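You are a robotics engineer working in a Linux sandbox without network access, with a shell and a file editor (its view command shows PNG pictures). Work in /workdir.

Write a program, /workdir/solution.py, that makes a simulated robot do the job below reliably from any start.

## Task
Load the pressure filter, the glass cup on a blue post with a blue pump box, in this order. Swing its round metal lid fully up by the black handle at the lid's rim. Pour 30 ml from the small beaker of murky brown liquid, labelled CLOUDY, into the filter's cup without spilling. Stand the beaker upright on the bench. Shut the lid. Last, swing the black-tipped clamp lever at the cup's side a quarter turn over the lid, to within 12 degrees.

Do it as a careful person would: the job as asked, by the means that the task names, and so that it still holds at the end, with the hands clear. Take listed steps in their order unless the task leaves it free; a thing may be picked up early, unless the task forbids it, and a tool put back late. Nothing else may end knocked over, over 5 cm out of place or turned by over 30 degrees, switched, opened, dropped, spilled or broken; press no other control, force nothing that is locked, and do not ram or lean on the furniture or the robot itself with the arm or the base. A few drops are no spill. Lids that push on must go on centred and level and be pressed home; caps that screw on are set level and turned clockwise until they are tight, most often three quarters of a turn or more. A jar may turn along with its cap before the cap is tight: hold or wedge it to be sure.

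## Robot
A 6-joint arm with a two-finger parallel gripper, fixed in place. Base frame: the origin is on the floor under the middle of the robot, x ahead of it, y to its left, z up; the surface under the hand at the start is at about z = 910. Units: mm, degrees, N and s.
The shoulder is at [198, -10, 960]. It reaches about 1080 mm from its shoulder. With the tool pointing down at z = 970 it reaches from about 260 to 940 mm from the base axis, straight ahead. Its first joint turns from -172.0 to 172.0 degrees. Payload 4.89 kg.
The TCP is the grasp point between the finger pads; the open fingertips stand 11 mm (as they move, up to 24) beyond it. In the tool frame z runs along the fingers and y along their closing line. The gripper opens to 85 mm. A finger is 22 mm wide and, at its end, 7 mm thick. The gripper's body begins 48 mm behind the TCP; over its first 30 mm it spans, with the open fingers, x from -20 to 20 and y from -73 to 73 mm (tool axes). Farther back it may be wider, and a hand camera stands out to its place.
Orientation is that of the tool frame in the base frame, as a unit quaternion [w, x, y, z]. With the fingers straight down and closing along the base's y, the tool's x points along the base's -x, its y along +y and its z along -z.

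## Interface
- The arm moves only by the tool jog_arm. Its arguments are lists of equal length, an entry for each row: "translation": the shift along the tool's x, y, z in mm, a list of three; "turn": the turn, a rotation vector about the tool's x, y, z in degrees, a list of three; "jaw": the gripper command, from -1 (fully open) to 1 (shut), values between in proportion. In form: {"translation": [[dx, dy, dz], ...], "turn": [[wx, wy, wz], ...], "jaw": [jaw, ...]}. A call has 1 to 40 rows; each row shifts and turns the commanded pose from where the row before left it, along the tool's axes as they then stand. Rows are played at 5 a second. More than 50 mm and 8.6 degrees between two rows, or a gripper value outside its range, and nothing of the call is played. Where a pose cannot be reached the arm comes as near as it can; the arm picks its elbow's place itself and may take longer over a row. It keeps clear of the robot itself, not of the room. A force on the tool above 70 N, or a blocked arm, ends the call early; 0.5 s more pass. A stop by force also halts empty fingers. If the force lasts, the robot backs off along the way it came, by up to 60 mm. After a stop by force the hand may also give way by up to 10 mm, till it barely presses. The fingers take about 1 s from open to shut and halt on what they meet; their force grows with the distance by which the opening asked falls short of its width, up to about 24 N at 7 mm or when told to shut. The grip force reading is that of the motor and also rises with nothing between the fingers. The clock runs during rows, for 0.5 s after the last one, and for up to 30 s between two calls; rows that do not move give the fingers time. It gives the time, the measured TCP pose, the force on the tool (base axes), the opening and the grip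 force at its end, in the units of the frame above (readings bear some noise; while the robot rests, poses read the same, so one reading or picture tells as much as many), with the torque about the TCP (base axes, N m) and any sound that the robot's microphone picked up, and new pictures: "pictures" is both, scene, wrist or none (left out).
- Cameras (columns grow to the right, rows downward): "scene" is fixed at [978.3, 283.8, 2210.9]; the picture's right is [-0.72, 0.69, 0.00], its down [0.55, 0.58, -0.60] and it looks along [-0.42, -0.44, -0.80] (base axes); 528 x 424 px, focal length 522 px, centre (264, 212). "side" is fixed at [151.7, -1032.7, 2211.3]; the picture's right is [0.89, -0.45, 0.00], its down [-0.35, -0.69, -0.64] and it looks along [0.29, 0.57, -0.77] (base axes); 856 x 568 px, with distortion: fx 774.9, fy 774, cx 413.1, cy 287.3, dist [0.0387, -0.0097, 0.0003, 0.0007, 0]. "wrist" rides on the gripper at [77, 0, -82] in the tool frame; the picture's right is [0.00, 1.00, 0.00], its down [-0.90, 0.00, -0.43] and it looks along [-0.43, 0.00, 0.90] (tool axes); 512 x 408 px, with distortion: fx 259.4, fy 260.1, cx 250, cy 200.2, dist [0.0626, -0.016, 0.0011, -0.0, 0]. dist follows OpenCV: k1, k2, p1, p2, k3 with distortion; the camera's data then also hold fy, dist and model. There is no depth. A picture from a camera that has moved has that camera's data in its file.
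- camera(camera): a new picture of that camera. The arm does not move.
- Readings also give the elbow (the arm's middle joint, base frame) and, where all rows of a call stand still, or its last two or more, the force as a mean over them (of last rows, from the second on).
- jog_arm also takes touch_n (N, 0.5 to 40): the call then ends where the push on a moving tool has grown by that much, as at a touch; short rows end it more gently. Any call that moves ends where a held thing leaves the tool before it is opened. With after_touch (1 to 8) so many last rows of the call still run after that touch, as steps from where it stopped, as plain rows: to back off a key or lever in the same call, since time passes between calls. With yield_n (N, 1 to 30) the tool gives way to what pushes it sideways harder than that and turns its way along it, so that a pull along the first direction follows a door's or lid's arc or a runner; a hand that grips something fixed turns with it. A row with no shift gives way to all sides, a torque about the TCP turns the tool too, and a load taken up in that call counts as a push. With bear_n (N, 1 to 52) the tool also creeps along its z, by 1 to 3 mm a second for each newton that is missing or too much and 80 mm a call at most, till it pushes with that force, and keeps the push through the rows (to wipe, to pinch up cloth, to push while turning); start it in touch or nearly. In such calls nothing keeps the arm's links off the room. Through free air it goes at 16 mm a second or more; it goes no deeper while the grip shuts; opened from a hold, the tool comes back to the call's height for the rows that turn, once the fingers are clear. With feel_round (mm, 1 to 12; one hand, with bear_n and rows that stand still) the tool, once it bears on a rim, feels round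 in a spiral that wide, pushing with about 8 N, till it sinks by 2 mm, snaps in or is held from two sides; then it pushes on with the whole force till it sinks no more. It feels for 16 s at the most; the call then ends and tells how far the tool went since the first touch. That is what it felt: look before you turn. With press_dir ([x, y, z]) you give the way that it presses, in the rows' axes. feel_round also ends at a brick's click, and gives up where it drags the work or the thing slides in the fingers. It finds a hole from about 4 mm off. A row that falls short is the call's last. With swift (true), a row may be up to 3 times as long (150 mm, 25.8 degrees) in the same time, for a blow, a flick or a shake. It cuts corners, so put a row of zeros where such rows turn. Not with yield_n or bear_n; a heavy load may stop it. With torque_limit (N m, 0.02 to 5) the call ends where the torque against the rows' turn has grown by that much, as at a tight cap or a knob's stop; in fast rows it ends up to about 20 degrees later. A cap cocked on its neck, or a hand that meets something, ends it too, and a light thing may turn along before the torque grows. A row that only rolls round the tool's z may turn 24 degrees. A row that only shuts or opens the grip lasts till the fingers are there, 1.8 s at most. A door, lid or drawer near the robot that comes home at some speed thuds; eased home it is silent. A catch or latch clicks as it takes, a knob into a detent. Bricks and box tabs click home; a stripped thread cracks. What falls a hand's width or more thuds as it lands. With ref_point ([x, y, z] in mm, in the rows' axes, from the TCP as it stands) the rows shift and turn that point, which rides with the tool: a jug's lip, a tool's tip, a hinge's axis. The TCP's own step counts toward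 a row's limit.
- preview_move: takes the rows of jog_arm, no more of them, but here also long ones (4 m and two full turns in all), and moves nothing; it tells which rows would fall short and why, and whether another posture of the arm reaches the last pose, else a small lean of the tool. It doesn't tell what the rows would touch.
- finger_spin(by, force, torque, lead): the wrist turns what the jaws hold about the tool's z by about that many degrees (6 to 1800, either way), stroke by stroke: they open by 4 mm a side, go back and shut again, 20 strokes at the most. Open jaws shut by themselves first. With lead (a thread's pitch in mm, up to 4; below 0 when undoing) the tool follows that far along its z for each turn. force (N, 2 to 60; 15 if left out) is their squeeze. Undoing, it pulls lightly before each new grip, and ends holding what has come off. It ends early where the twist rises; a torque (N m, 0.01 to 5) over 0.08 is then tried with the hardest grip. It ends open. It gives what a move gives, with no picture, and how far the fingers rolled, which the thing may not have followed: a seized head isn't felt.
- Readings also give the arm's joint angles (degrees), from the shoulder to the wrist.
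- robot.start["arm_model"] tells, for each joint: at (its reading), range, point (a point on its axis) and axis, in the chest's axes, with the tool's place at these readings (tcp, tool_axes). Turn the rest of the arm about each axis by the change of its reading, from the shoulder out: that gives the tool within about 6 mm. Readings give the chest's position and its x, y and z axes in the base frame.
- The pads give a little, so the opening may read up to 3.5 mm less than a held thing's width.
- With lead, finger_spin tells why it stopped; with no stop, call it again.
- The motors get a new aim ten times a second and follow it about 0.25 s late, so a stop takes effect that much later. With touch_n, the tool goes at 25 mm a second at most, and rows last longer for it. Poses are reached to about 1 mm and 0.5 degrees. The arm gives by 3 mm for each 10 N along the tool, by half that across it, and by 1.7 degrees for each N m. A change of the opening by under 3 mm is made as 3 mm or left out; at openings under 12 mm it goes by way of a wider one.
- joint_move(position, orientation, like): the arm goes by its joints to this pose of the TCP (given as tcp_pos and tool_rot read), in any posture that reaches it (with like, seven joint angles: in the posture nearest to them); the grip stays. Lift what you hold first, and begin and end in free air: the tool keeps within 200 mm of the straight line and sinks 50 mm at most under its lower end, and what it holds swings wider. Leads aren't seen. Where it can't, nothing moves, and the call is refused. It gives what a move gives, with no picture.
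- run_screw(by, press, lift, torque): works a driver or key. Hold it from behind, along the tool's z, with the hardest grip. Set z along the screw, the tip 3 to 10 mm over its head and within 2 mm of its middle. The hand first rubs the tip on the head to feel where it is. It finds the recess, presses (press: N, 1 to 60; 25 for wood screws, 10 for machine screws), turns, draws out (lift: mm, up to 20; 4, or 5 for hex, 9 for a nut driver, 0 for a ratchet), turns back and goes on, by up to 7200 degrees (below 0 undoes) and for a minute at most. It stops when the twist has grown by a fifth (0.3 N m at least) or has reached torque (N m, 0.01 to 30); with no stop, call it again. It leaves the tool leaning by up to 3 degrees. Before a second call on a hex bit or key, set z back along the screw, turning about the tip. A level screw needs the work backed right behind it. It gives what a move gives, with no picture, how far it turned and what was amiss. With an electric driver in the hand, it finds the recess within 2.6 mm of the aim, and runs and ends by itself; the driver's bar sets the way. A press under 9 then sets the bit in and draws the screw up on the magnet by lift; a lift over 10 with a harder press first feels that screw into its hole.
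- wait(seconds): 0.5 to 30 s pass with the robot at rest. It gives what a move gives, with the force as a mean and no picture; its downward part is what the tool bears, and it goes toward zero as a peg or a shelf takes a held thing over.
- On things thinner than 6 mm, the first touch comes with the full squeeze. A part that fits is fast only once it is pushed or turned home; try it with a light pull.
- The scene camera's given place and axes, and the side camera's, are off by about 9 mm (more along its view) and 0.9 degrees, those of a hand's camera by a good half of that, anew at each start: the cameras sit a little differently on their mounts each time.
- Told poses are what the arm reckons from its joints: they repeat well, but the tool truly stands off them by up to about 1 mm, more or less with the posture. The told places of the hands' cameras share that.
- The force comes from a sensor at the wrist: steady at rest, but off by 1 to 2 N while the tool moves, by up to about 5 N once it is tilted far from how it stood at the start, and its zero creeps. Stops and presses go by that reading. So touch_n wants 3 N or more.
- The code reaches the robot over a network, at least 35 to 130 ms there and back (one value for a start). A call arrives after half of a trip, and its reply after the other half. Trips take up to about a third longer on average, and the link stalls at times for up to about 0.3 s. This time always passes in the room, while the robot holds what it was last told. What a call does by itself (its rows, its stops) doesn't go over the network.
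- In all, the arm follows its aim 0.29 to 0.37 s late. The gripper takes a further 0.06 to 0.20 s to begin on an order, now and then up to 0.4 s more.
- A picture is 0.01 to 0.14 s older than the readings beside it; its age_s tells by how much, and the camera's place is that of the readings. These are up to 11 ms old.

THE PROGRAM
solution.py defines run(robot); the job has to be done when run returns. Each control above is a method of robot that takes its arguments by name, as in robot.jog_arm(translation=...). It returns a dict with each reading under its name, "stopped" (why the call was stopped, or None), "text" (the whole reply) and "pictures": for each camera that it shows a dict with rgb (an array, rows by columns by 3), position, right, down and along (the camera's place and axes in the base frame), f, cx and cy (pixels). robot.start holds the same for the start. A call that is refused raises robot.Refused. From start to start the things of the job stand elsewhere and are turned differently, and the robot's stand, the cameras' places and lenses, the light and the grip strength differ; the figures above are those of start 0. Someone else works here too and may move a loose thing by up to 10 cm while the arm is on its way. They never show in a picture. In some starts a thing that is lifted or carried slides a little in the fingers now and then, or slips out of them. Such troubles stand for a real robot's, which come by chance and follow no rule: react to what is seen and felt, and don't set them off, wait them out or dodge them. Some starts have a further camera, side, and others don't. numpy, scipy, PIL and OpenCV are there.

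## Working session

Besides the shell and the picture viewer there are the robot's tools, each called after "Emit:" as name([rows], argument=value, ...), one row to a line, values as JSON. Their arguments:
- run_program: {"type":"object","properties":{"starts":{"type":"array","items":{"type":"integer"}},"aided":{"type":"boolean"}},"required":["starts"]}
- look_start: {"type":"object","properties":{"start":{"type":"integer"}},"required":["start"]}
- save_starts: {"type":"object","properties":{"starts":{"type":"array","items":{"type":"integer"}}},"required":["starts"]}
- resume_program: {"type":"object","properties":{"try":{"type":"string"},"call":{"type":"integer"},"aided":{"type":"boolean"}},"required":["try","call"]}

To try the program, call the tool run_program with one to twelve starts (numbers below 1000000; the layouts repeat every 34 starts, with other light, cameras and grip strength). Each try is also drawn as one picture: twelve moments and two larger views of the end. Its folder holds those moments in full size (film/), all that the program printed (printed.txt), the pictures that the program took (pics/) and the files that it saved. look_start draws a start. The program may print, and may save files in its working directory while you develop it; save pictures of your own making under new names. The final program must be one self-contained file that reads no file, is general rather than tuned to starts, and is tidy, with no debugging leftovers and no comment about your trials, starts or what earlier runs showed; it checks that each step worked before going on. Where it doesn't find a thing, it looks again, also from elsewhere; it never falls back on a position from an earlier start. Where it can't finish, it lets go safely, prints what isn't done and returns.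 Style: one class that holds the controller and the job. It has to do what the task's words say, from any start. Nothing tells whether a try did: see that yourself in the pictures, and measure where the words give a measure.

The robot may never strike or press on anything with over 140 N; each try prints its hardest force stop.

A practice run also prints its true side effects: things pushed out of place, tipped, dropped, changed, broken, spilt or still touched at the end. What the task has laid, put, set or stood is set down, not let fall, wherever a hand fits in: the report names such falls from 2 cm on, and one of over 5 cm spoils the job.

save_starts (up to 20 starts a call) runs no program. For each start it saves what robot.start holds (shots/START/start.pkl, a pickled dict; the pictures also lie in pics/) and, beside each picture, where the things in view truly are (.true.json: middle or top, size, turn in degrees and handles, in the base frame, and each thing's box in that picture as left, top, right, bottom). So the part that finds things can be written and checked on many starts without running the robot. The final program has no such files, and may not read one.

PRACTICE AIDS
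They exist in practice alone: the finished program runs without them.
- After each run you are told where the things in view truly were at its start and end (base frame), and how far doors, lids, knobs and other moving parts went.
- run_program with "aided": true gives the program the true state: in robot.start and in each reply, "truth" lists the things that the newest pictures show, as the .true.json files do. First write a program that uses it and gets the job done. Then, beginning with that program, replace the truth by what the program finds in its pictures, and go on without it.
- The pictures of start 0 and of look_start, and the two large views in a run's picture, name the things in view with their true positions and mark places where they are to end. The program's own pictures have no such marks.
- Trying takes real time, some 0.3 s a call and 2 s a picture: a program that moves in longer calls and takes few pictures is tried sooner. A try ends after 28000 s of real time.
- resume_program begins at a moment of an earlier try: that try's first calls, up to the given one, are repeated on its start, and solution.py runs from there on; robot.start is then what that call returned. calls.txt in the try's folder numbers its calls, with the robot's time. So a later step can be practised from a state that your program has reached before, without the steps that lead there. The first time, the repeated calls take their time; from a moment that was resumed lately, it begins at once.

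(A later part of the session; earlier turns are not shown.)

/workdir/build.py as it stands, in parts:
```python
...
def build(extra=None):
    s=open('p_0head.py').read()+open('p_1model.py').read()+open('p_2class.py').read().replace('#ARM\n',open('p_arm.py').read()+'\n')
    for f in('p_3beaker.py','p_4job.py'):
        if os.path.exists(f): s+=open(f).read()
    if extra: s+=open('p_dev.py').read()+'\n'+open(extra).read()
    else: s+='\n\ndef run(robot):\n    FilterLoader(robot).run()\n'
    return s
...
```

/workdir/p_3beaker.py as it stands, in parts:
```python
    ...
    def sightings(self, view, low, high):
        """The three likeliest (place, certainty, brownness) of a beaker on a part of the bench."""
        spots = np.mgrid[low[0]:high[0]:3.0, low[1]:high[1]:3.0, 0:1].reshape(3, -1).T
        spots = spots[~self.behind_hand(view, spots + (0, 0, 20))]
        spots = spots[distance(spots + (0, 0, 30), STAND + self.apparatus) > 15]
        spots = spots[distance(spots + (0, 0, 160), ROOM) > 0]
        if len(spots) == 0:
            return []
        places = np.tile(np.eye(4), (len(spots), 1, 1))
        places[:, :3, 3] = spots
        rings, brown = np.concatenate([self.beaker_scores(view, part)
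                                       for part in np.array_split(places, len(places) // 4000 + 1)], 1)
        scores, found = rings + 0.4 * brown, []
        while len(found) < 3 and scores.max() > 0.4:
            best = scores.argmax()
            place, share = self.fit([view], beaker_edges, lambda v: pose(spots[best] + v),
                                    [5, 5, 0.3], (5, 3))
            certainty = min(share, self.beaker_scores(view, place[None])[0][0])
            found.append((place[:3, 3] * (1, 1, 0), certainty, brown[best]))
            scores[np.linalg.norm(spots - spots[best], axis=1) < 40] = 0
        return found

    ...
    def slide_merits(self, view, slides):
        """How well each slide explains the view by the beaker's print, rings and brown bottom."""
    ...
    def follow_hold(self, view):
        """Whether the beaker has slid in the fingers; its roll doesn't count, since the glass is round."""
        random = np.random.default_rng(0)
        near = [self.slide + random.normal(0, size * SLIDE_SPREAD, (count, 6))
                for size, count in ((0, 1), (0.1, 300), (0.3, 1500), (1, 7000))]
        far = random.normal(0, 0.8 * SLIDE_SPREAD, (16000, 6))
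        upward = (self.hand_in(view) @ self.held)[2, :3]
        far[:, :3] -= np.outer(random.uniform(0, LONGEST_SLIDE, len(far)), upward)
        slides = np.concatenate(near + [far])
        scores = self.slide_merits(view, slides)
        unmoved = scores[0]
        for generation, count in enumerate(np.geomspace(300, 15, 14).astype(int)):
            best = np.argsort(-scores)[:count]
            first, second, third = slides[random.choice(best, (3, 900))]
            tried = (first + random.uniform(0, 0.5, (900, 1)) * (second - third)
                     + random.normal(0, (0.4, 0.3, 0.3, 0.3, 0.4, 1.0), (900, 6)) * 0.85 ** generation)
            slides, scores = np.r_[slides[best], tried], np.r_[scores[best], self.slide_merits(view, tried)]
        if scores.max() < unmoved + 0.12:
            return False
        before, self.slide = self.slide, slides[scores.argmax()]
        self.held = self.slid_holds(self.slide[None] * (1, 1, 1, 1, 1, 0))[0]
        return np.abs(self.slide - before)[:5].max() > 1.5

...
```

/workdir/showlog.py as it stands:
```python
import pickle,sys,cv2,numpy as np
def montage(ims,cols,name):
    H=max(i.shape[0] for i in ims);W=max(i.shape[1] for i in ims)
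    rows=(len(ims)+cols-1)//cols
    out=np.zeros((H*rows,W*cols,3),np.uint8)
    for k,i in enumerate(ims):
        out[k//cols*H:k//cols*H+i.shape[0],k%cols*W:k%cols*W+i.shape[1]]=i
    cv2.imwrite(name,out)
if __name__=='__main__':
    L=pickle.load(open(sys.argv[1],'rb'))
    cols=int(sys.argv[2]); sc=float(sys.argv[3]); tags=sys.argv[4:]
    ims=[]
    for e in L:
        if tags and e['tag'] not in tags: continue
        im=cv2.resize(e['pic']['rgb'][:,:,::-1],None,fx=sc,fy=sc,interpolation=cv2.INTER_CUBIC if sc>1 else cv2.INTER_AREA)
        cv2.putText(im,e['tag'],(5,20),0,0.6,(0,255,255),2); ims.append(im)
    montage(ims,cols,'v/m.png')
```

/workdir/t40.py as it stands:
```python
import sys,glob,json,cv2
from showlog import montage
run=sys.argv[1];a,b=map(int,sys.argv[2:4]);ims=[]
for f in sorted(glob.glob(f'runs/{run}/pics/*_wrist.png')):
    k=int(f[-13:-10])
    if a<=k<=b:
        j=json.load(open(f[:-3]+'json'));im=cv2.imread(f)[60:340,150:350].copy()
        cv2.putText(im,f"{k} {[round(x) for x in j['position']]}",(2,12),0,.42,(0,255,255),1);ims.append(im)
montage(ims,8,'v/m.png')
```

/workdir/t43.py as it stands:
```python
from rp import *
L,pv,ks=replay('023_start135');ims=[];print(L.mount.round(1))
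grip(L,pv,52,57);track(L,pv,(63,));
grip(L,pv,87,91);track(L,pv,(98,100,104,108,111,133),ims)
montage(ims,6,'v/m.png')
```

Emit:
run_program(starts=[136,139,142,145,148,151,154,157,160,163,166,169])

```text
start 136: the program did not end by itself; ended at 123 s after 62 calls; force stops 0; side effects: beaker is still touched; picture: runs/027_start136/film.png
truly, at the start (base frame, mm): lid of the pressure filter middle [600.0, -417.0, 1147.0], turned to -0.0 degrees (shut 0.0, open 100.0); small beaker middle [633.0, -14.0, 946.0], turned 33.0 degrees; filter cup middle [601.0, -417.0, 1109.0], turned -135.0 degrees; extraction bench worktop top [1141.0, 97.0, 910.0], turned -135.0 degrees; lid clamp of the pressure filter middle [553.0, -459.0, 1164.0], turned to 0.0 degrees (shut 0.0, open 90.0)
truly, at the end (base frame, mm): lid of the pressure filter middle [655.0, -472.0, 1218.0], turned to 100.0 degrees (shut 0.0, open 100.0); small beaker middle [599.0, -373.0, 1235.0], turned -18.0 degrees; filter cup middle [601.0, -417.0, 1109.0], turned -135.0 degrees; extraction bench worktop top [1141.0, 97.0, 910.0], turned -135.0 degrees; lid clamp of the pressure filter middle [553.0, -459.0, 1164.0], turned to 0.0 degrees (shut 0.0, open 90.0); filter pad middle [601.0, -417.0, 1091.0], turned 45.0 degrees; pump switch of the pressure filter middle [641.0, -280.0, 971.0], turned to -0.0 degrees (shut 0.0, open 50.0); filter pad tray middle [622.0, -156.0, 914.0], turned 45.0 degrees; measuring jug middle [559.0, -672.0, 975.0], turned 135.0 degrees; filter pad middle [651.0, -127.0, 916.0], turned 45.0 degrees; platen of the peel press middle [940.0, -106.0, 1192.0], slid to 0.0 (shut 0.0, open 100.0); small beaker middle [307.0, -477.0, 946.0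], turned 45.0 degrees; power dial of the extraction isolator middle [599.0, -769.0, 1420.0], turned to 90.0 degrees (shut 0.0, open 90.0); handwheel of the peel press middle [930.0, -95.0, 1376.0], turned to 0.0 degrees (shut 0.0, open 1080.0)
truly, parts that move: lid of the pressure filter turns from 0 (shut) to 100 (open) degrees: -0 at the start, -0 to 100 on the way, 100 at the end; lid clamp of the pressure filter turns from 0 (shut) to 90 (open) degrees: 0 at the start, 0 to 0 on the way, 0 at the end; pump switch of the pressure filter turns from 0 (shut) to 50 (open) degrees: -0 at the start, -0 to -0 on the way, -0 at the end; power dial of the extraction isolator turns from 0 (shut) to 90 (open) degrees: 90 at the start, 90 to 90 on the way, 90 at the end; platen of the peel press slides from 0 (shut) to 100 (open) mm: 0 at the start, 0 to 0 on the way, 0 at the end; handwheel of the peel press turns from 0 (shut) to 1080 (open) degrees: 0 at the start, 0 to 0 on the way, 0 at the end; head of the copper still turns from 0 (shut) to 92 (open) degrees: -0 at the start, -0 to -0 on the way, -0 at the end

start 139: the program ran to its end; ended at 215 s after 98 calls; force stops 0; side effects: none; picture: runs/027_start139/film.png
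truly, at the start (base frame, mm): lid of the pressure filter middle [719.0, 130.0, 1147.0], turned to -0.0 degrees (shut 0.0, open 100.0); small beaker middle [741.0, 407.0, 946.0], turned -57.0 degrees; filter cup middle [720.0, 130.0, 1109.0], turned -90.0 degrees; extraction bench worktop top [738.0, 875.0, 910.0], turned -90.0 degrees; lid clamp of the pressure filter middle [716.0, 67.0, 1164.0], turned to 0.0 degrees (shut 0.0, open 90.0); head of the copper still middle [700.0, -341.0, 1204.0], turned to -0.0 degrees (shut 0.0, open 92.0)
truly, at the end (base frame, mm): lid of the pressure filter middle [719.0, 130.0, 1147.0], turned to -0.0 degrees (shut 0.0, open 100.0); small beaker middle [741.0, 407.0, 946.0], turned -57.0 degrees; filter cup middle [720.0, 130.0, 1109.0], turned -90.0 degrees; extraction bench worktop top [738.0, 875.0, 910.0], turned -90.0 degrees; lid clamp of the pressure filter middle [720.0, 72.0, 1164.0], turned to 89.8 degrees (shut 0.0, open 90.0); filter pad middle [720.0, 131.0, 1088.0], turned 90.0 degrees; measuring jug middle [871.0, -80.0, 975.0], turned -180.0 degrees; pump switch of the pressure filter middle [651.0, 255.0, 971.0], turned to -0.0 degrees (shut 0.0, open 50.0); head of the copper still middle [700.0, -341.0, 1204.0], turned to -0.0 degrees (shut 0.0, open 92.0); small beaker middle [566.0, -120.0, 946.0], turned 90.0 degrees
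truly, parts that move: lid of the pressure filter turns from 0 (shut) to 100 (open) degrees: -0 at the start, -0 to 100 on the way, -0 at the end; lid clamp of the pressure filter turns from 0 (shut) to 90 (open) degrees: 0 at the start, 0 to 89.8 on the way, 89.8 at the end; head of the copper still turns from 0 (shut) to 92 (open) degrees: -0 at the start, -0 to -0 on the way, -0 at the end; pump switch of the pressure filter turns from 0 (shut) to 50 (open) degrees: -0 at the start, -0 to -0 on the way, -0 at the end; power dial of the extraction isolator turns from 0 (shut) to 90 (open) degrees: 90 at the start, 90 to 90 on the way, 90 at the end; platen of the peel press slides from 0 (shut) to 100 (open) mm: 0 at the start, 0 to 0 on the way, 0 at the end; handwheel of the peel press turns from 0 (shut) to 1080 (open) degrees: 0 at the start, 0 to 0 on the way, 0 at the end
31.0 ml are poured, the beaker stands, and the lid is shut and clamped.

start 142: the program ran to its end; ended at 226 s after 111 calls; force stops 0; side effects: none; picture: runs/027_start142/film.png
truly, at the start (base frame, mm): lid of the pressure filter middle [671.0, -275.0, 1147.0], turned to -0.0 degrees (shut 0.0, open 100.0); small beaker middle [798.0, 207.0, 946.0], turned 64.0 degrees; filter cup middle [672.0, -276.0, 1109.0], turned -135.0 degrees; lid clamp of the pressure filter middle [624.0, -317.0, 1164.0], turned to 0.0 degrees (shut 0.0, open 90.0)
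truly, at the end (base frame, mm): lid of the pressure filter middle [671.0, -275.0, 1147.0], turned to -0.0 degrees (shut 0.0, open 100.0); small beaker middle [788.0, 78.0, 946.0], turned 40.0 degrees; filter cup middle [672.0, -276.0, 1109.0], turned -135.0 degrees; lid clamp of the pressure filter middle [630.0, -317.0, 1164.0], turned to 89.8 degrees (shut 0.0, open 90.0); filter pad middle [672.0, -275.0, 1091.0], turned 45.0 degrees; power dial of the extraction isolator middle [670.0, -628.0, 1420.0], turned to 90.0 degrees (shut 0.0, open 90.0); measuring jug middle [630.0, -531.0, 975.0], turned 135.0 degrees; pump switch of the pressure filter middle [711.0, -139.0, 971.0], turned to -0.0 degrees (shut 0.0, open 50.0); head of the copper still middle [324.0, -595.0, 1204.0], turned to -0.0 degrees (shut 0.0, open 92.0)
truly, parts that move: lid of the pressure filter turns from 0 (shut) to 100 (open) degrees: -0 at the start, -0 to 100 on the way, -0 at the end; lid clamp of the pressure filter turns from 0 (shut) to 90 (open) degrees: 0 at the start, 0 to 89.8 on the way, 89.8 at the end; pump switch of the pressure filter turns from 0 (shut) to 50 (open) degrees: -0 at the start, -0 to -0 on the way, -0 at the end; power dial of the extraction isolator turns from 0 (shut) to 90 (open) degrees: 90 at the start, 90 to 90 on the way, 90 at the end; platen of the peel press slides from 0 (shut) to 100 (open) mm: 0 at the start, 0 to 0 on the way, 0 at the end; handwheel of the peel press turns from 0 (shut) to 1080 (open) degrees: 0 at the start, 0 to 0 on the way, 0 at the end; head of the copper still turns from 0 (shut) to 92 (open) degrees: -0 at the start, -0 to -0 on the way, -0 at the end; top right extraction bench drawer slides from 0 (shut) to 475 (open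) mm: 0 at the start, 0 to 0 on the way, 0 at the end
30.5 ml are poured, the beaker stands, and the lid is shut and clamped.

start 145: the program ran to its end; ended at 198 s after 94 calls; force stops 0; side effects: none; picture: runs/027_start145/film.png
truly, at the start (base frame, mm): lid of the pressure filter middle [565.0, -240.0, 1147.0], turned to -0.0 degrees (shut 0.0, open 100.0); small beaker middle [732.0, 173.0, 946.0], turned 153.0 degrees; filter cup middle [566.0, -241.0, 1109.0], turned -135.0 degrees; extraction bench worktop top [1105.0, 273.0, 910.0], turned -135.0 degrees; lid clamp of the pressure filter middle [518.0, -282.0, 1164.0], turned to 0.0 degrees (shut 0.0, open 90.0); filter pad middle [566.0, -241.0, 1084.0], turned 45.0 degrees; head of the copper still middle [218.0, -560.0, 1204.0], turned to -0.0 degrees (shut 0.0, open 92.0)
truly, at the end (base frame, mm): lid of the pressure filter middle [565.0, -240.0, 1147.0], turned to -0.0 degrees (shut 0.0, open 100.0); small beaker middle [731.0, 174.0, 946.0], turned 142.0 degrees; filter cup middle [566.0, -241.0, 1109.0], turned -135.0 degrees; extraction bench worktop top [1105.0, 273.0, 910.0], turned -135.0 degrees; lid clamp of the pressure filter middle [524.0, -282.0, 1164.0], turned to 89.7 degrees (shut 0.0, open 90.0); filter pad middle [566.0, -241.0, 1092.0], turned 45.0 degrees; power dial of the extraction isolator middle [564.0, -593.0, 1420.0], turned to 90.0 degrees (shut 0.0, open 90.0); pump switch of the pressure filter middle [605.0, -103.0, 971.0], turned to -0.0 degrees (shut 0.0, open 50.0); measuring jug middle [524.0, -496.0, 975.0], turned 135.0 degrees; head of the copper still middle [218.0, -560.0, 1204.0], turned to -0.0 degrees (shut 0.0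, open 92.0); small beaker middle [271.0, -299.0, 946.0], turned 45.0 degrees
truly, parts that move: lid of the pressure filter turns from 0 (shut) to 100 (open) degrees: -0 at the start, -0 to 100 on the way, -0 at the end; lid clamp of the pressure filter turns from 0 (shut) to 90 (open) degrees: 0 at the start, 0 to 89.7 on the way, 89.7 at the end; head of the copper still turns from 0 (shut) to 92 (open) degrees: -0 at the start, -0 to -0 on the way, -0 at the end; pump switch of the pressure filter turns from 0 (shut) to 50 (open) degrees: -0 at the start, -0 to -0 on the way, -0 at the end; power dial of the extraction isolator turns from 0 (shut) to 90 (open) degrees: 90 at the start, 90 to 90 on the way, 90 at the end; platen of the peel press slides from 0 (shut) to 100 (open) mm: 0 at the start, 0 to 0 on the way, 0 at the end; handwheel of the peel press turns from 0 (shut) to 1080 (open) degrees: 0 at the start, 0 to 0 on the way, 0 at the end; top right extraction bench drawer slides from 0 (shut) to 475 (open) mm: 0 at the start, 0 to 0 on the way, 0 at the end
29.7 ml are poured, the beaker stands, and the lid is shut and clamped.

start 148: the program ran to its end; ended at 199 s after 94 calls; force stops 0; side effects: none; picture: runs/027_start148/film.png
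truly, at the start (base frame, mm): lid of the pressure filter middle [719.0, 130.0, 1147.0], turned to -0.0 degrees (shut 0.0, open 100.0); small beaker middle [610.0, 309.0, 946.0], turned 10.0 degrees; filter cup middle [720.0, 130.0, 1109.0], turned -90.0 degrees; lid clamp of the pressure filter middle [716.0, 67.0, 1164.0], turned to 0.0 degrees (shut 0.0, open 90.0); head of the copper still middle [700.0, -341.0, 1204.0], turned to -0.0 degrees (shut 0.0, open 92.0)
truly, at the end (base frame, mm): lid of the pressure filter middle [719.0, 130.0, 1147.0], turned to -0.0 degrees (shut 0.0, open 100.0); small beaker middle [609.0, 310.0, 946.0], turned 2.0 degrees; filter cup middle [720.0, 130.0, 1109.0], turned -90.0 degrees; lid clamp of the pressure filter middle [720.0, 72.0, 1164.0], turned to 90.0 degrees (shut 0.0, open 90.0); filter pad middle [719.0, 131.0, 1089.0], turned 90.0 degrees; measuring jug middle [871.0, -80.0, 975.0], turned -180.0 degrees; pump switch of the pressure filter middle [651.0, 255.0, 971.0], turned to -0.0 degrees (shut 0.0, open 50.0); head of the copper still middle [700.0, -341.0, 1204.0], turned to -0.0 degrees (shut 0.0, open 92.0)
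truly, parts that move: lid of the pressure filter turns from 0 (shut) to 100 (open) degrees: -0 at the start, -0 to 100 on the way, -0 at the end; lid clamp of the pressure filter turns from 0 (shut) to 90 (open) degrees: 0 at the start, 0 to 90 on the way, 90 at the end; head of the copper still turns from 0 (shut) to 92 (open) degrees: -0 at the start, -0 to -0 on the way, -0 at the end; pump switch of the pressure filter turns from 0 (shut) to 50 (open) degrees: -0 at the start, -0 to -0 on the way, -0 at the end; platen of the peel press slides from 0 (shut) to 100 (open) mm: 0 at the start, 0 to 0 on the way, 0 at the end; handwheel of the peel press turns from 0 (shut) to 1080 (open) degrees: 0 at the start, 0 to 0 on the way, 0 at the end; power dial of the extraction isolator turns from 0 (shut) to 90 (open) degrees: 90 at the start, 90 to 90 on the way, 90 at the end
30.1 ml are poured, the beaker stands, and the lid is shut and clamped.

start 151: the program ran to its end; ended at 201 s after 94 calls; force stops 0; side effects: none; picture: runs/027_start151/film.png
truly, at the start (base frame, mm): lid of the pressure filter middle [558.0, 388.0, 1147.0], turned to -0.0 degrees (shut 0.0, open 100.0); small beaker middle [399.0, 658.0, 946.0], turned 17.0 degrees; filter cup middle [559.0, 389.0, 1109.0], turned -45.0 degrees; extraction bench worktop top [45.0, 928.0, 910.0], turned -45.0 degrees; lid clamp of the pressure filter middle [600.0, 341.0, 1164.0], turned to 0.0 degrees (shut 0.0, open 90.0); handwheel of the peel press middle [237.0, 718.0, 1376.0], turned to 0.0 degrees (shut 0.0, open 1080.0)
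truly, at the end (base frame, mm): lid of the pressure filter middle [558.0, 388.0, 1147.0], turned to -0.0 degrees (shut 0.0, open 100.0); small beaker middle [401.0, 658.0, 946.0], turned 16.0 degrees; filter cup middle [559.0, 389.0, 1109.0], turned -45.0 degrees; extraction bench worktop top [45.0, 928.0, 910.0], turned -45.0 degrees; lid clamp of the pressure filter middle [600.0, 348.0, 1164.0], turned to 89.8 degrees (shut 0.0, open 90.0); filter pad middle [558.0, 388.0, 1092.0], turned 135.0 degrees; power dial of the extraction isolator middle [911.0, 387.0, 1420.0], turned to 90.0 degrees (shut 0.0, open 90.0); measuring jug middle [814.0, 347.0, 975.0], turned -135.0 degrees; pump switch of the pressure filter middle [421.0, 428.0, 971.0], turned to -0.0 degrees (shut 0.0, open 50.0); head of the copper still middle [878.0, 41.0, 1204.0], turned to -0.0 degrees (shut 0.0, open 92.0); small beaker middle [626.0, 103.0, 946.0], turned 135.0 degrees
truly, parts that move: lid of the pressure filter turns from 0 (shut) to 100 (open) degrees: -0 at the start, -0 to 100 on the way, -0 at the end; lid clamp of the pressure filter turns from 0 (shut) to 90 (open) degrees: 0 at the start, 0 to 89.8 on the way, 89.8 at the end; handwheel of the peel press turns from 0 (shut) to 1080 (open) degrees: 0 at the start, 0 to 0 on the way, 0 at the end; pump switch of the pressure filter turns from 0 (shut) to 50 (open) degrees: -0 at the start, -0 to -0 on the way, -0 at the end; power dial of the extraction isolator turns from 0 (shut) to 90 (open) degrees: 90 at the start, 90 to 90 on the way, 90 at the end; platen of the peel press slides from 0 (shut) to 100 (open) mm: 0 at the start, 0 to 0 on the way, 0 at the end; head of the copper still turns from 0 (shut) to 92 (open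) degrees: -0 at the start, -0 to -0 on the way, -0 at the end
30.1 ml are poured, the beaker stands, and the lid is shut and clamped.

start 154: the program ran to its end; ended at 202 s after 94 calls; force stops 0; side effects: none; picture: runs/027_start154/film.png
truly, at the start (base frame, mm): lid of the pressure filter middle [669.0, -220.0, 1147.0], turned to -0.0 degrees (shut 0.0, open 100.0); small beaker middle [816.0, 15.0, 946.0], turned 73.0 degrees; filter cup middle [670.0, -220.0, 1109.0], turned -90.0 degrees; extraction bench worktop top [688.0, 525.0, 910.0], turned -90.0 degrees; lid clamp of the pressure filter middle [666.0, -283.0, 1164.0], turned to 0.0 degrees (shut 0.0, open 90.0)
truly, at the end (base frame, mm): lid of the pressure filter middle [669.0, -220.0, 1147.0], turned to -0.0 degrees (shut 0.0, open 100.0); small beaker middle [816.0, 15.0, 946.0], turned 72.0 degrees; filter cup middle [670.0, -220.0, 1109.0], turned -90.0 degrees; lid clamp of the pressure filter middle [670.0, -278.0, 1164.0], turned to 89.8 degrees (shut 0.0, open 90.0); filter pad middle [671.0, -220.0, 1093.0], turned 90.0 degrees; power dial of the extraction isolator middle [918.0, -470.0, 1420.0], turned to 90.0 degrees (shut 0.0, open 90.0); measuring jug middle [821.0, -430.0, 975.0], turned -180.0 degrees; pump switch of the pressure filter middle [601.0, -95.0, 971.0], turned to -0.0 degrees (shut 0.0, open 50.0); head of the copper still middle [650.0, -691.0, 1204.0], turned to -0.0 degrees (shut 0.0, open 92.0); small beaker middle [518.0, -470.0, 946.0], turned 90.0 degrees
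truly, parts that move: lid of the pressure filter turns from 0 (shut) to 100 (open) degrees: -0 at the start, -0 to 100 on the way, -0 at the end; lid clamp of the pressure filter turns from 0 (shut) to 90 (open) degrees: 0 at the start, 0 to 89.8 on the way, 89.8 at the end; pump switch of the pressure filter turns from 0 (shut) to 50 (open) degrees: -0 at the start, -0 to -0 on the way, -0 at the end; power dial of the extraction isolator turns from 0 (shut) to 90 (open) degrees: 90 at the start, 90 to 90 on the way, 90 at the end; platen of the peel press slides from 0 (shut) to 100 (open) mm: 0 at the start, 0 to 0 on the way, 0 at the end; handwheel of the peel press turns from 0 (shut) to 1080 (open) degrees: 0 at the start, 0 to 0 on the way, 0 at the end; head of the copper still turns from 0 (shut) to 92 (open) degrees: -0 at the start, -0 to -0 on the way, -0 at the end
31.8 ml are poured, the beaker stands, and the lid is shut and clamped.

start 157: the program did not end by itself; ended at 119 s after 62 calls; force stops 0; side effects: beaker is still touched; picture: runs/027_start157/film.png
truly, at the start (base frame, mm): lid of the pressure filter middle [530.0, -487.0, 1147.0], turned to -0.0 degrees (shut 0.0, open 100.0); small beaker middle [725.0, -289.0, 946.0], turned -178.0 degrees; filter cup middle [530.0, -488.0, 1109.0], turned -135.0 degrees; extraction bench worktop top [1070.0, 26.0, 910.0], turned -135.0 degrees; lid clamp of the pressure filter middle [483.0, -529.0, 1164.0], turned to 0.0 degrees (shut 0.0, open 90.0)
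truly, at the end (base frame, mm): lid of the pressure filter middle [584.0, -542.0, 1218.0], turned to 100.0 degrees (shut 0.0, open 100.0); small beaker middle [526.0, -444.0, 1235.0], turned 122.0 degrees; filter cup middle [530.0, -488.0, 1109.0], turned -135.0 degrees; lid clamp of the pressure filter middle [483.0, -529.0, 1164.0], turned to 0.0 degrees (shut 0.0, open 90.0); filter pad middle [530.0, -487.0, 1092.0], turned 45.0 degrees; pump switch of the pressure filter middle [570.0, -351.0, 971.0], turned to -0.0 degrees (shut 0.0, open 50.0); measuring jug middle [488.0, -743.0, 975.0], turned 135.0 degrees; filter pad tray middle [508.0, -183.0, 914.0], turned 45.0 degrees; platen of the peel press middle [870.0, -177.0, 1192.0], slid to 0.0 (shut 0.0, open 100.0); filter pad middle [537.0, -154.0, 916.0], turned 45.0 degrees; power dial of the extraction isolator middle [529.0, -840.0, 1420.0], turned to 90.0 degrees (shut 0.0, open 90.0); handwheel of the peel press middle [859.0, -166.0, 1376.0], turned to 0.0 degrees (shut 0.0, open 1080.0)
truly, parts that move: lid of the pressure filter turns from 0 (shut) to 100 (open) degrees: -0 at the start, -0 to 100 on the way, 100 at the end; lid clamp of the pressure filter turns from 0 (shut) to 90 (open) degrees: 0 at the start, 0 to 0 on the way, 0 at the end; pump switch of the pressure filter turns from 0 (shut) to 50 (open) degrees: -0 at the start, -0 to -0 on the way, -0 at the end; power dial of the extraction isolator turns from 0 (shut) to 90 (open) degrees: 90 at the start, 90 to 90 on the way, 90 at the end; platen of the peel press slides from 0 (shut) to 100 (open) mm: 0 at the start, 0 to 0 on the way, 0 at the end; handwheel of the peel press turns from 0 (shut) to 1080 (open) degrees: 0 at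 the start, 0 to 0 on the way, 0 at the end; head of the copper still turns from 0 (shut) to 92 (open) degrees: -0 at the start, -0 to -0 on the way, -0 at the end

start 160: the program ran to its end; ended at 209 s after 94 calls; force stops 0; side effects: none; picture: runs/027_start160/film.png
truly, at the start (base frame, mm): lid of the pressure filter middle [769.0, 180.0, 1147.0], turned to -0.0 degrees (shut 0.0, open 100.0); small beaker middle [637.0, 377.0, 946.0], turned -157.0 degrees; filter cup middle [770.0, 180.0, 1109.0], turned -90.0 degrees; lid clamp of the pressure filter middle [766.0, 117.0, 1164.0], turned to 0.0 degrees (shut 0.0, open 90.0)
truly, at the end (base frame, mm): lid of the pressure filter middle [769.0, 180.0, 1147.0], turned to -0.0 degrees (shut 0.0, open 100.0); small beaker middle [637.0, 377.0, 946.0], turned -153.0 degrees; filter cup middle [770.0, 180.0, 1109.0], turned -90.0 degrees; lid clamp of the pressure filter middle [770.0, 121.0, 1164.0], turned to 90.0 degrees (shut 0.0, open 90.0); filter pad middle [769.0, 181.0, 1092.0], turned 90.0 degrees; power dial of the extraction isolator middle [1018.0, -70.0, 1420.0], turned to 90.0 degrees (shut 0.0, open 90.0); pump switch of the pressure filter middle [701.0, 305.0, 971.0], turned to -0.0 degrees (shut 0.0, open 50.0); measuring jug middle [921.0, -30.0, 975.0], turned 180.0 degrees; head of the copper still middle [750.0, -292.0, 1204.0], turned to -0.0 degrees (shut 0.0, open 92.0)
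truly, parts that move: lid of the pressure filter turns from 0 (shut) to 100 (open) degrees: -0 at the start, -0 to 100 on the way, -0 at the end; lid clamp of the pressure filter turns from 0 (shut) to 90 (open) degrees: 0 at the start, 0 to 90 on the way, 90 at the end; pump switch of the pressure filter turns from 0 (shut) to 50 (open) degrees: -0 at the start, -0 to -0 on the way, -0 at the end; power dial of the extraction isolator turns from 0 (shut) to 90 (open) degrees: 90 at the start, 90 to 90 on the way, 90 at the end; platen of the peel press slides from 0 (shut) to 100 (open) mm: 0 at the start, 0 to 0 on the way, 0 at the end; handwheel of the peel press turns from 0 (shut) to 1080 (open) degrees: 0 at the start, 0 to 0 on the way, 0 at the end; head of the copper still turns from 0 (shut) to 92 (open) degrees: -0 at the start, -0 to -0 on the way, -0 at the end
30.1 ml are poured, the beaker stands, and the lid is shut and clamped.

start 163: the program ran to its end; ended at 199 s after 96 calls; force stops 0; side effects: none; picture: runs/027_start163/film.png
truly, at the start (base frame, mm): lid of the pressure filter middle [459.0, -487.0, 1147.0], turned to -0.0 degrees (shut 0.0, open 100.0); small beaker middle [738.0, -431.0, 946.0], turned -2.0 degrees; filter cup middle [460.0, -488.0, 1109.0], turned -135.0 degrees; extraction bench worktop top [999.0, 26.0, 910.0], turned -135.0 degrees; lid clamp of the pressure filter middle [412.0, -529.0, 1164.0], turned to 0.0 degrees (shut 0.0, open 90.0)
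truly, at the end (base frame, mm): lid of the pressure filter middle [459.0, -487.0, 1147.0], turned to -0.0 degrees (shut 0.0, open 100.0); small beaker middle [739.0, -431.0, 946.0], turned 1.0 degrees; filter cup middle [460.0, -488.0, 1109.0], turned -135.0 degrees; extraction bench worktop top [999.0, 26.0, 910.0], turned -135.0 degrees; lid clamp of the pressure filter middle [418.0, -529.0, 1164.0], turned to 89.6 degrees (shut 0.0, open 90.0); filter pad middle [460.0, -487.0, 1091.0], turned 45.0 degrees; power dial of the extraction isolator middle [458.0, -840.0, 1420.0], turned to 90.0 degrees (shut 0.0, open 90.0); measuring jug middle [417.0, -743.0, 975.0], turned 135.0 degrees; pump switch of the pressure filter middle [499.0, -351.0, 971.0], turned to -0.0 degrees (shut 0.0, open 50.0); small beaker middle [193.0, -575.0, 946.0], turned 45.0 degrees; head of the copper still middle [112.0, -807.0, 1204.0], turned to -0.0 degrees (shut 0.0, open 92.0)
truly, parts that move: lid of the pressure filter turns from 0 (shut) to 100 (open) degrees: -0 at the start, -0 to 100 on the way, -0 at the end; lid clamp of the pressure filter turns from 0 (shut) to 90 (open) degrees: 0 at the start, 0 to 89.6 on the way, 89.6 at the end; pump switch of the pressure filter turns from 0 (shut) to 50 (open) degrees: -0 at the start, -0 to -0 on the way, -0 at the end; power dial of the extraction isolator turns from 0 (shut) to 90 (open) degrees: 90 at the start, 90 to 90 on the way, 90 at the end; platen of the peel press slides from 0 (shut) to 100 (open) mm: 0 at the start, 0 to 0 on the way, 0 at the end; handwheel of the peel press turns from 0 (shut) to 1080 (open) degrees: 0 at the start, 0 to 0 on the way, 0 at the end; head of the copper still turns from 0 (shut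) to 92 (open) degrees: -0 at the start, -0 to -0 on the way, -0 at the end
30.9 ml are poured, the beaker stands, and the lid is shut and clamped.

start 166: the program ran to its end; ended at 202 s after 94 calls; force stops 0; side effects: none; picture: runs/027_start166/film.png
truly, at the start (base frame, mm): lid of the pressure filter middle [669.0, 180.0, 1147.0], turned to -0.0 degrees (shut 0.0, open 100.0); small beaker middle [435.0, 574.0, 946.0], turned -89.0 degrees; filter cup middle [670.0, 180.0, 1109.0], turned -90.0 degrees; lid clamp of the pressure filter middle [665.0, 117.0, 1164.0], turned to 0.0 degrees (shut 0.0, open 90.0)
truly, at the end (base frame, mm): lid of the pressure filter middle [669.0, 180.0, 1147.0], turned to -0.0 degrees (shut 0.0, open 100.0); small beaker middle [437.0, 574.0, 946.0], turned -89.0 degrees; filter cup middle [670.0, 180.0, 1109.0], turned -90.0 degrees; lid clamp of the pressure filter middle [670.0, 122.0, 1164.0], turned to 89.5 degrees (shut 0.0, open 90.0); filter pad middle [669.0, 181.0, 1087.0], turned 90.0 degrees; pump switch of the pressure filter middle [601.0, 305.0, 971.0], turned to -0.0 degrees (shut 0.0, open 50.0); measuring jug middle [821.0, -30.0, 975.0], turned -180.0 degrees; head of the copper still middle [650.0, -291.0, 1204.0], turned to -0.0 degrees (shut 0.0, open 92.0)
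truly, parts that move: lid of the pressure filter turns from 0 (shut) to 100 (open) degrees: -0 at the start, -0 to 100 on the way, -0 at the end; lid clamp of the pressure filter turns from 0 (shut) to 90 (open) degrees: 0 at the start, 0 to 89.5 on the way, 89.5 at the end; pump switch of the pressure filter turns from 0 (shut) to 50 (open) degrees: -0 at the start, -0 to -0 on the way, -0 at the end; power dial of the extraction isolator turns from 0 (shut) to 90 (open) degrees: 90 at the start, 90 to 90 on the way, 90 at the end; platen of the peel press slides from 0 (shut) to 100 (open) mm: 0 at the start, 0 to 0 on the way, 0 at the end; handwheel of the peel press turns from 0 (shut) to 1080 (open) degrees: 0 at the start, 0 to 0 on the way, 0 at the end; head of the copper still turns from 0 (shut) to 92 (open) degrees: -0 at the start, -0 to -0 on the way, -0 at the end; top right extraction bench drawer slides from 0 (shut) to 475 (open) mm: 0 at the start, 0 to 0 on the way, 0 at the end
30.1 ml are poured, the beaker stands, and the lid is shut and clamped.

start 169: the program did not end by itself; ended at 123 s after 60 calls; force stops 0; side effects: beaker is still touched; picture: runs/027_start169/film.png
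truly, at the start (base frame, mm): lid of the pressure filter middle [719.0, -70.0, 1147.0], turned to -0.0 degrees (shut 0.0, open 100.0); small beaker middle [696.0, 134.0, 946.0], turned -171.0 degrees; filter cup middle [720.0, -70.0, 1109.0], turned -90.0 degrees; extraction bench worktop top [738.0, 675.0, 910.0], turned -90.0 degrees; lid clamp of the pressure filter middle [716.0, -133.0, 1164.0], turned to 0.0 degrees (shut 0.0, open 90.0); handwheel of the peel press middle [725.0, 390.0, 1376.0], turned to 0.0 degrees (shut 0.0, open 1080.0)
truly, at the end (base frame, mm): lid of the pressure filter middle [797.0, -70.0, 1218.0], turned to 100.0 degrees (shut 0.0, open 100.0); small beaker middle [682.0, -34.0, 1239.0], turned -161.0 degrees; filter cup middle [720.0, -70.0, 1109.0], turned -90.0 degrees; extraction bench worktop top [738.0, 675.0, 910.0], turned -90.0 degrees; lid clamp of the pressure filter middle [716.0, -133.0, 1164.0], turned to 0.0 degrees (shut 0.0, open 90.0); filter pad middle [720.0, -70.0, 1091.0], turned 90.0 degrees; pump switch of the pressure filter middle [651.0, 55.0, 971.0], turned to -0.0 degrees (shut 0.0, open 50.0); measuring jug middle [871.0, -280.0, 975.0], turned 180.0 degrees; filter pad tray middle [483.0, 130.0, 914.0], turned 90.0 degrees; platen of the peel press middle [740.0, 390.0, 1192.0], slid to 0.0 (shut 0.0, open 100.0); power dial of the extraction isolator middle [968.0, -320.0, 1420.0], turned to 90.0 degrees (shut 0.0, open 90.0); filter pad middle [483.0, 171.0, 916.0], turned 90.0 degrees; handwheel of the peel press middle [725.0, 390.0, 1376.0], turned to 0.0 degrees (shut 0.0, open 1080.0)
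truly, parts that move: lid of the pressure filter turns from 0 (shut) to 100 (open) degrees: -0 at the start, -0 to 100 on the way, 100 at the end; lid clamp of the pressure filter turns from 0 (shut) to 90 (open) degrees: 0 at the start, 0 to 0 on the way, 0 at the end; handwheel of the peel press turns from 0 (shut) to 1080 (open) degrees: 0 at the start, 0 to 0 on the way, 0 at the end; pump switch of the pressure filter turns from 0 (shut) to 50 (open) degrees: -0 at the start, -0 to -0 on the way, -0 at the end; power dial of the extraction isolator turns from 0 (shut) to 90 (open) degrees: 90 at the start, 90 to 90 on the way, 90 at the end; platen of the peel press slides from 0 (shut) to 100 (open) mm: 0 at the start, 0 to 0 on the way, 0 at the end; head of the copper still turns from 0 (shut) to 92 (open) degrees: -0 at the start, -0 to -0 on the way, -0 at the end
```

```bash
cd /workdir; for s in 136 157 169; do echo == $s; ls -la --time-style=full-iso runs/027_start$s runs/027_start$s/pics | grep -v json | tail -8; cat runs/027_start$s/printed.txt; tail -12 runs/027_start$s/calls.txt | paste - - - -; done; ls -ld --time-style=full-iso runs/027*; free -m
```

```text
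== 136
-rw-r--r-- 1 agent agent 294249 1970-01-01 00:00:00.000000000 +0000 055_wrist.png
-rw-r--r-- 1 agent agent 291105 1970-01-01 00:00:00.000000000 +0000 057_wrist.png
-rw-r--r-- 1 agent agent 309407 1970-01-01 00:00:00.000000000 +0000 063_wrist.png
-rw-r--r-- 1 agent agent 308550 1970-01-01 00:00:00.000000000 +0000 066_wrist.png
-rw-r--r-- 1 agent agent 307233 1970-01-01 00:00:00.000000000 +0000 069_wrist.png
-rw-r--r-- 1 agent agent 312542 1970-01-01 00:00:00.000000000 +0000 073_wrist.png
-rw-r--r-- 1 agent agent 312528 1970-01-01 00:00:00.000000000 +0000 076_wrist.png
-rw-r--r-- 1 agent agent 311304 1970-01-01 00:00:00.000000000 +0000 078_wrist.png
51 92.7 s camera	52 97.0 s jog_arm	53 97.0 s camera	54 103.1 s jog_arm
55 103.2 s camera	56 112.3 s jog_arm	57 113.8 s jog_arm	58 113.8 s camera
59 118.6 s jog_arm	60 118.6 s camera	61 122.6 s jog_arm	62 122.6 s camera
== 157
-rw-r--r-- 1 agent agent 283294 1970-01-01 00:00:00.000000000 +0000 054_wrist.png
-rw-r--r-- 1 agent agent 283795 1970-01-01 00:00:00.000000000 +0000 057_wrist.png
-rw-r--r-- 1 agent agent 280768 1970-01-01 00:00:00.000000000 +0000 059_wrist.png
-rw-r--r-- 1 agent agent 304932 1970-01-01 00:00:00.000000000 +0000 065_wrist.png
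-rw-r--r-- 1 agent agent 304385 1970-01-01 00:00:00.000000000 +0000 068_wrist.png
-rw-r--r-- 1 agent agent 296730 1970-01-01 00:00:00.000000000 +0000 071_wrist.png
-rw-r--r-- 1 agent agent 304850 1970-01-01 00:00:00.000000000 +0000 075_wrist.png
-rw-r--r-- 1 agent agent 307266 1970-01-01 00:00:00.000000000 +0000 077_wrist.png
51 92.1 s jog_arm	52 93.6 s jog_arm	53 93.7 s camera	54 98.0 s jog_arm
55 98.1 s camera	56 104.6 s jog_arm	57 104.8 s camera	58 113.7 s jog_arm
59 115.3 s jog_arm	60 115.4 s camera	61 118.5 s jog_arm	62 118.7 s camera
== 169
-rw-r--r-- 1 agent agent 290220 1970-01-01 00:00:00.000000000 +0000 053_wrist.png
-rw-r--r-- 1 agent agent 287613 1970-01-01 00:00:00.000000000 +0000 056_wrist.png
-rw-r--r-- 1 agent agent 286734 1970-01-01 00:00:00.000000000 +0000 058_wrist.png
-rw-r--r-- 1 agent agent 313728 1970-01-01 00:00:00.000000000 +0000 064_wrist.png
-rw-r--r-- 1 agent agent 311750 1970-01-01 00:00:00.000000000 +0000 067_wrist.png
-rw-r--r-- 1 agent agent 303411 1970-01-01 00:00:00.000000000 +0000 070_wrist.png
-rw-r--r-- 1 agent agent 315790 1970-01-01 00:00:00.000000000 +0000 074_wrist.png
-rw-r--r-- 1 agent agent 312381 1970-01-01 00:00:00.000000000 +0000 077_wrist.png
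49 94.8 s jog_arm	50 96.3 s jog_arm	51 96.4 s camera	52 100.9 s jog_arm
53 101.0 s camera	54 107.3 s jog_arm	55 107.4 s camera	56 116.6 s jog_arm
57 118.1 s jog_arm	58 118.2 s camera	59 122.9 s jog_arm	60 123.0 s camera
drwxr-xr-x 4 agent agent 4096 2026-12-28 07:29:43.020724593 +0000 runs/027_start136
drwxr-xr-x 4 agent agent 4096 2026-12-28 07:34:18.740736222 +0000 runs/027_start139
drwxr-xr-x 4 agent agent 4096 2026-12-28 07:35:02.708738077 +0000 runs/027_start142
drwxr-xr-x 4 agent agent 4096 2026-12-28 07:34:09.636735838 +0000 runs/027_start145
drwxr-xr-x 4 agent agent 4096 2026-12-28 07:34:03.988735600 +0000 runs/027_start148
drwxr-xr-x 4 agent agent 4096 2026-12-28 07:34:02.928735555 +0000 runs/027_start151
drwxr-xr-x 4 agent agent 4096 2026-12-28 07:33:28.316734095 +0000 runs/027_start154
drwxr-xr-x 4 agent agent 4096 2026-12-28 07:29:44.856724670 +0000 runs/027_start157
drwxr-xr-x 4 agent agent 4096 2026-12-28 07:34:04.724735631 +0000 runs/027_start160
drwxr-xr-x 4 agent agent 4096 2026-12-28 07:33:24.388733930 +0000 runs/027_start163
drwxr-xr-x 4 agent agent 4096 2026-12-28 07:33:18.024733661 +0000 runs/027_start166
drwxr-xr-x 4 agent agent 4096 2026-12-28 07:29:52.320724985 +0000 runs/027_start169
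               total        used        free      shared  buff/cache   available
Mem:            3984         350        3588          13         266        3634
Swap:              0           0           0
```

View /workdir/runs/027_start136/film.png

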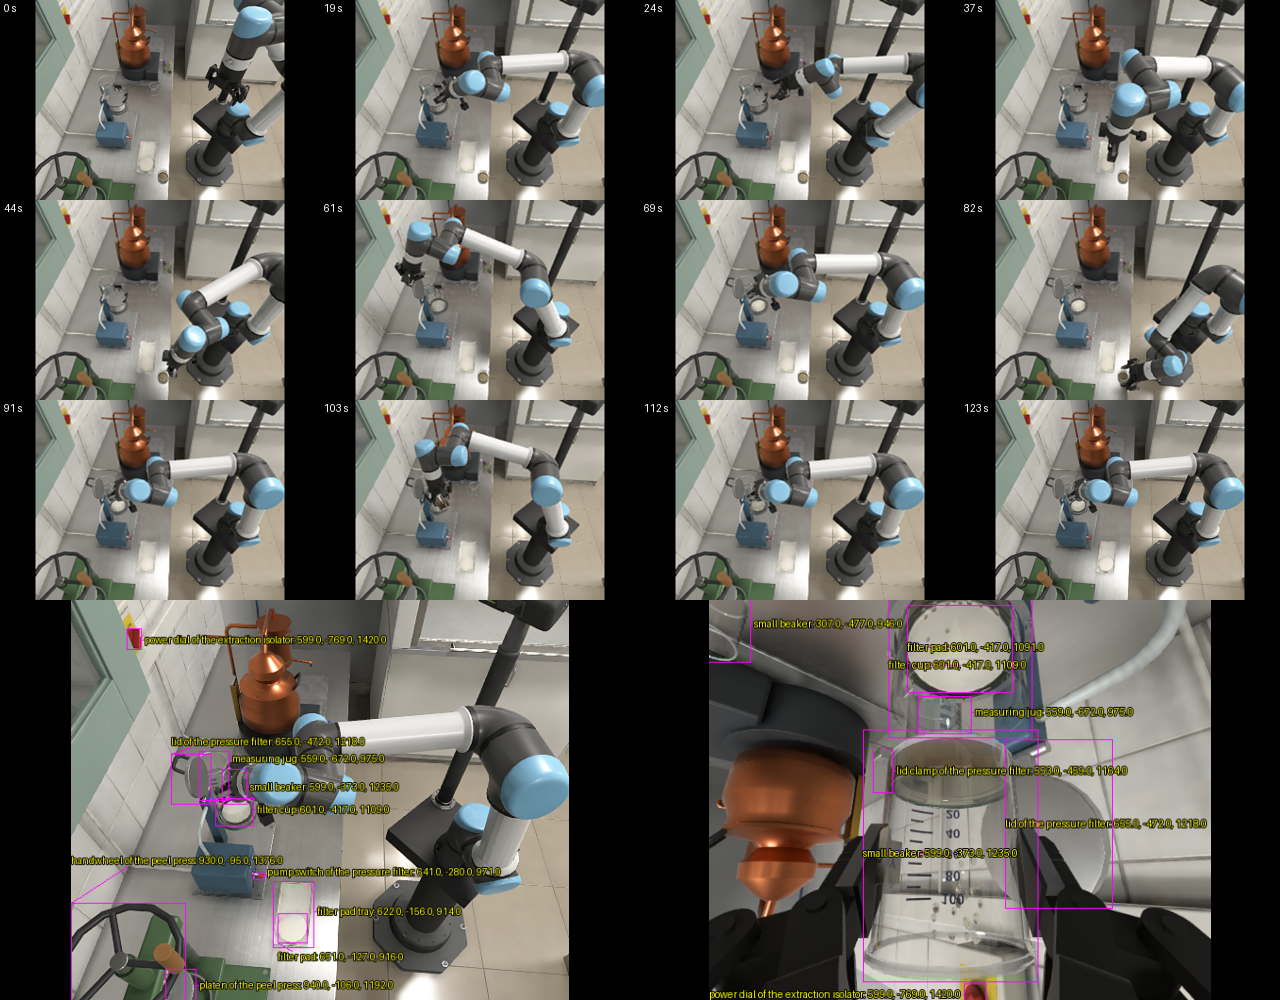

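```bash
cd /workdir && python3 - <<'E'
p=open('p_3beaker.py').read()
p=p.replace('''        scores = self.slide_merits(view, slides)
        unmoved''','''        scores = np.concatenate([self.slide_merits(view, part) for part in np.array_split(slides, 40)])
        unmoved''')
p=p.replace("len(places) // 4000 + 1","len(places) // 2000 + 1")
open('p_3beaker.py','w').write(p)
E
python3 t47.py; python3 t43.py; python3 t40.py 027_start142 0 200;  sed -n 1,111p runs/027_start142/calls.txt | sed -n 18,66p | paste - - - - - -
```

```text
grip peak MB 36 cpu 0.35
follow peak MB 34 cpu 1.89
level peak MB 8 cpu 0.01
press peak MB 39 cpu 0.23
sight peak MB 41 cpu 0.99
filter peak MB 5 cpu 1.27
outline peak MB 0 cpu 0.43
154
[-0.7  2.8 -7.2  0.3  0.3  0.4]
63 True [ -0.2  -0.  -20.4] [-0.  -0.4  0. ] z 247.5 tilt 0.3 
98 True [-10.6   0.5 -52. ] [0.2 0.8 0. ] z 221.1 tilt 1.1 
100 True [ -8.3   0.6 -51.6] [0.2 1.6 0. ] z 219.6 tilt 1.2 
104 True [  4.    0.2 -26.3] [ 1.2 -8.9 -0.1] z 226.7 tilt 9.6 
108 True [-15.7   0.  -10.2] [0.8 0.6 0. ] z 0.5 tilt 0.4 
111 False [-15.7   0.  -10. ] [0.7 0.9 0. ] z 0.4 tilt 0.6 
133 False [-15.7   0.  -10. ] [0.7 0.9 0. ] z 11.8 tilt 1.0 
18 38.0 s camera	19 38.4 s preview_move	20 39.8 s jog_arm	21 39.8 s camera	22 41.0 s preview_move	23 43.4 s jog_arm
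24 43.5 s camera	25 46.2 s jog_arm	26 46.2 s preview_move	27 50.6 s jog_arm	28 53.6 s jog_arm	29 56.0 s jog_arm
30 63.6 s jog_arm	31 65.9 s jog_arm	32 67.7 s jog_arm	33 67.8 s preview_move	34 70.9 s jog_arm	35 71.0 s camera
36 74.0 s jog_arm	37 74.1 s preview_move	38 77.6 s jog_arm	39 77.7 s camera	40 78.0 s preview_move	41 80.4 s jog_arm
42 80.4 s camera	43 84.7 s jog_arm	44 84.8 s camera	45 87.1 s jog_arm	46 87.1 s camera	47 89.1 s jog_arm
48 89.4 s preview_move	49 91.7 s jog_arm	50 92.8 s wait	51 95.3 s jog_arm	52 97.2 s jog_arm	53 98.8 s jog_arm
54 98.9 s preview_move	55 101.2 s jog_arm	56 101.3 s camera	57 101.8 s preview_move	58 104.1 s jog_arm	59 104.3 s camera
60 108.6 s jog_arm	61 108.7 s camera	62 110.9 s jog_arm	63 111.0 s camera	64 113.0 s jog_arm	65 113.3 s preview_move
66 118.5 s jog_arm					
```

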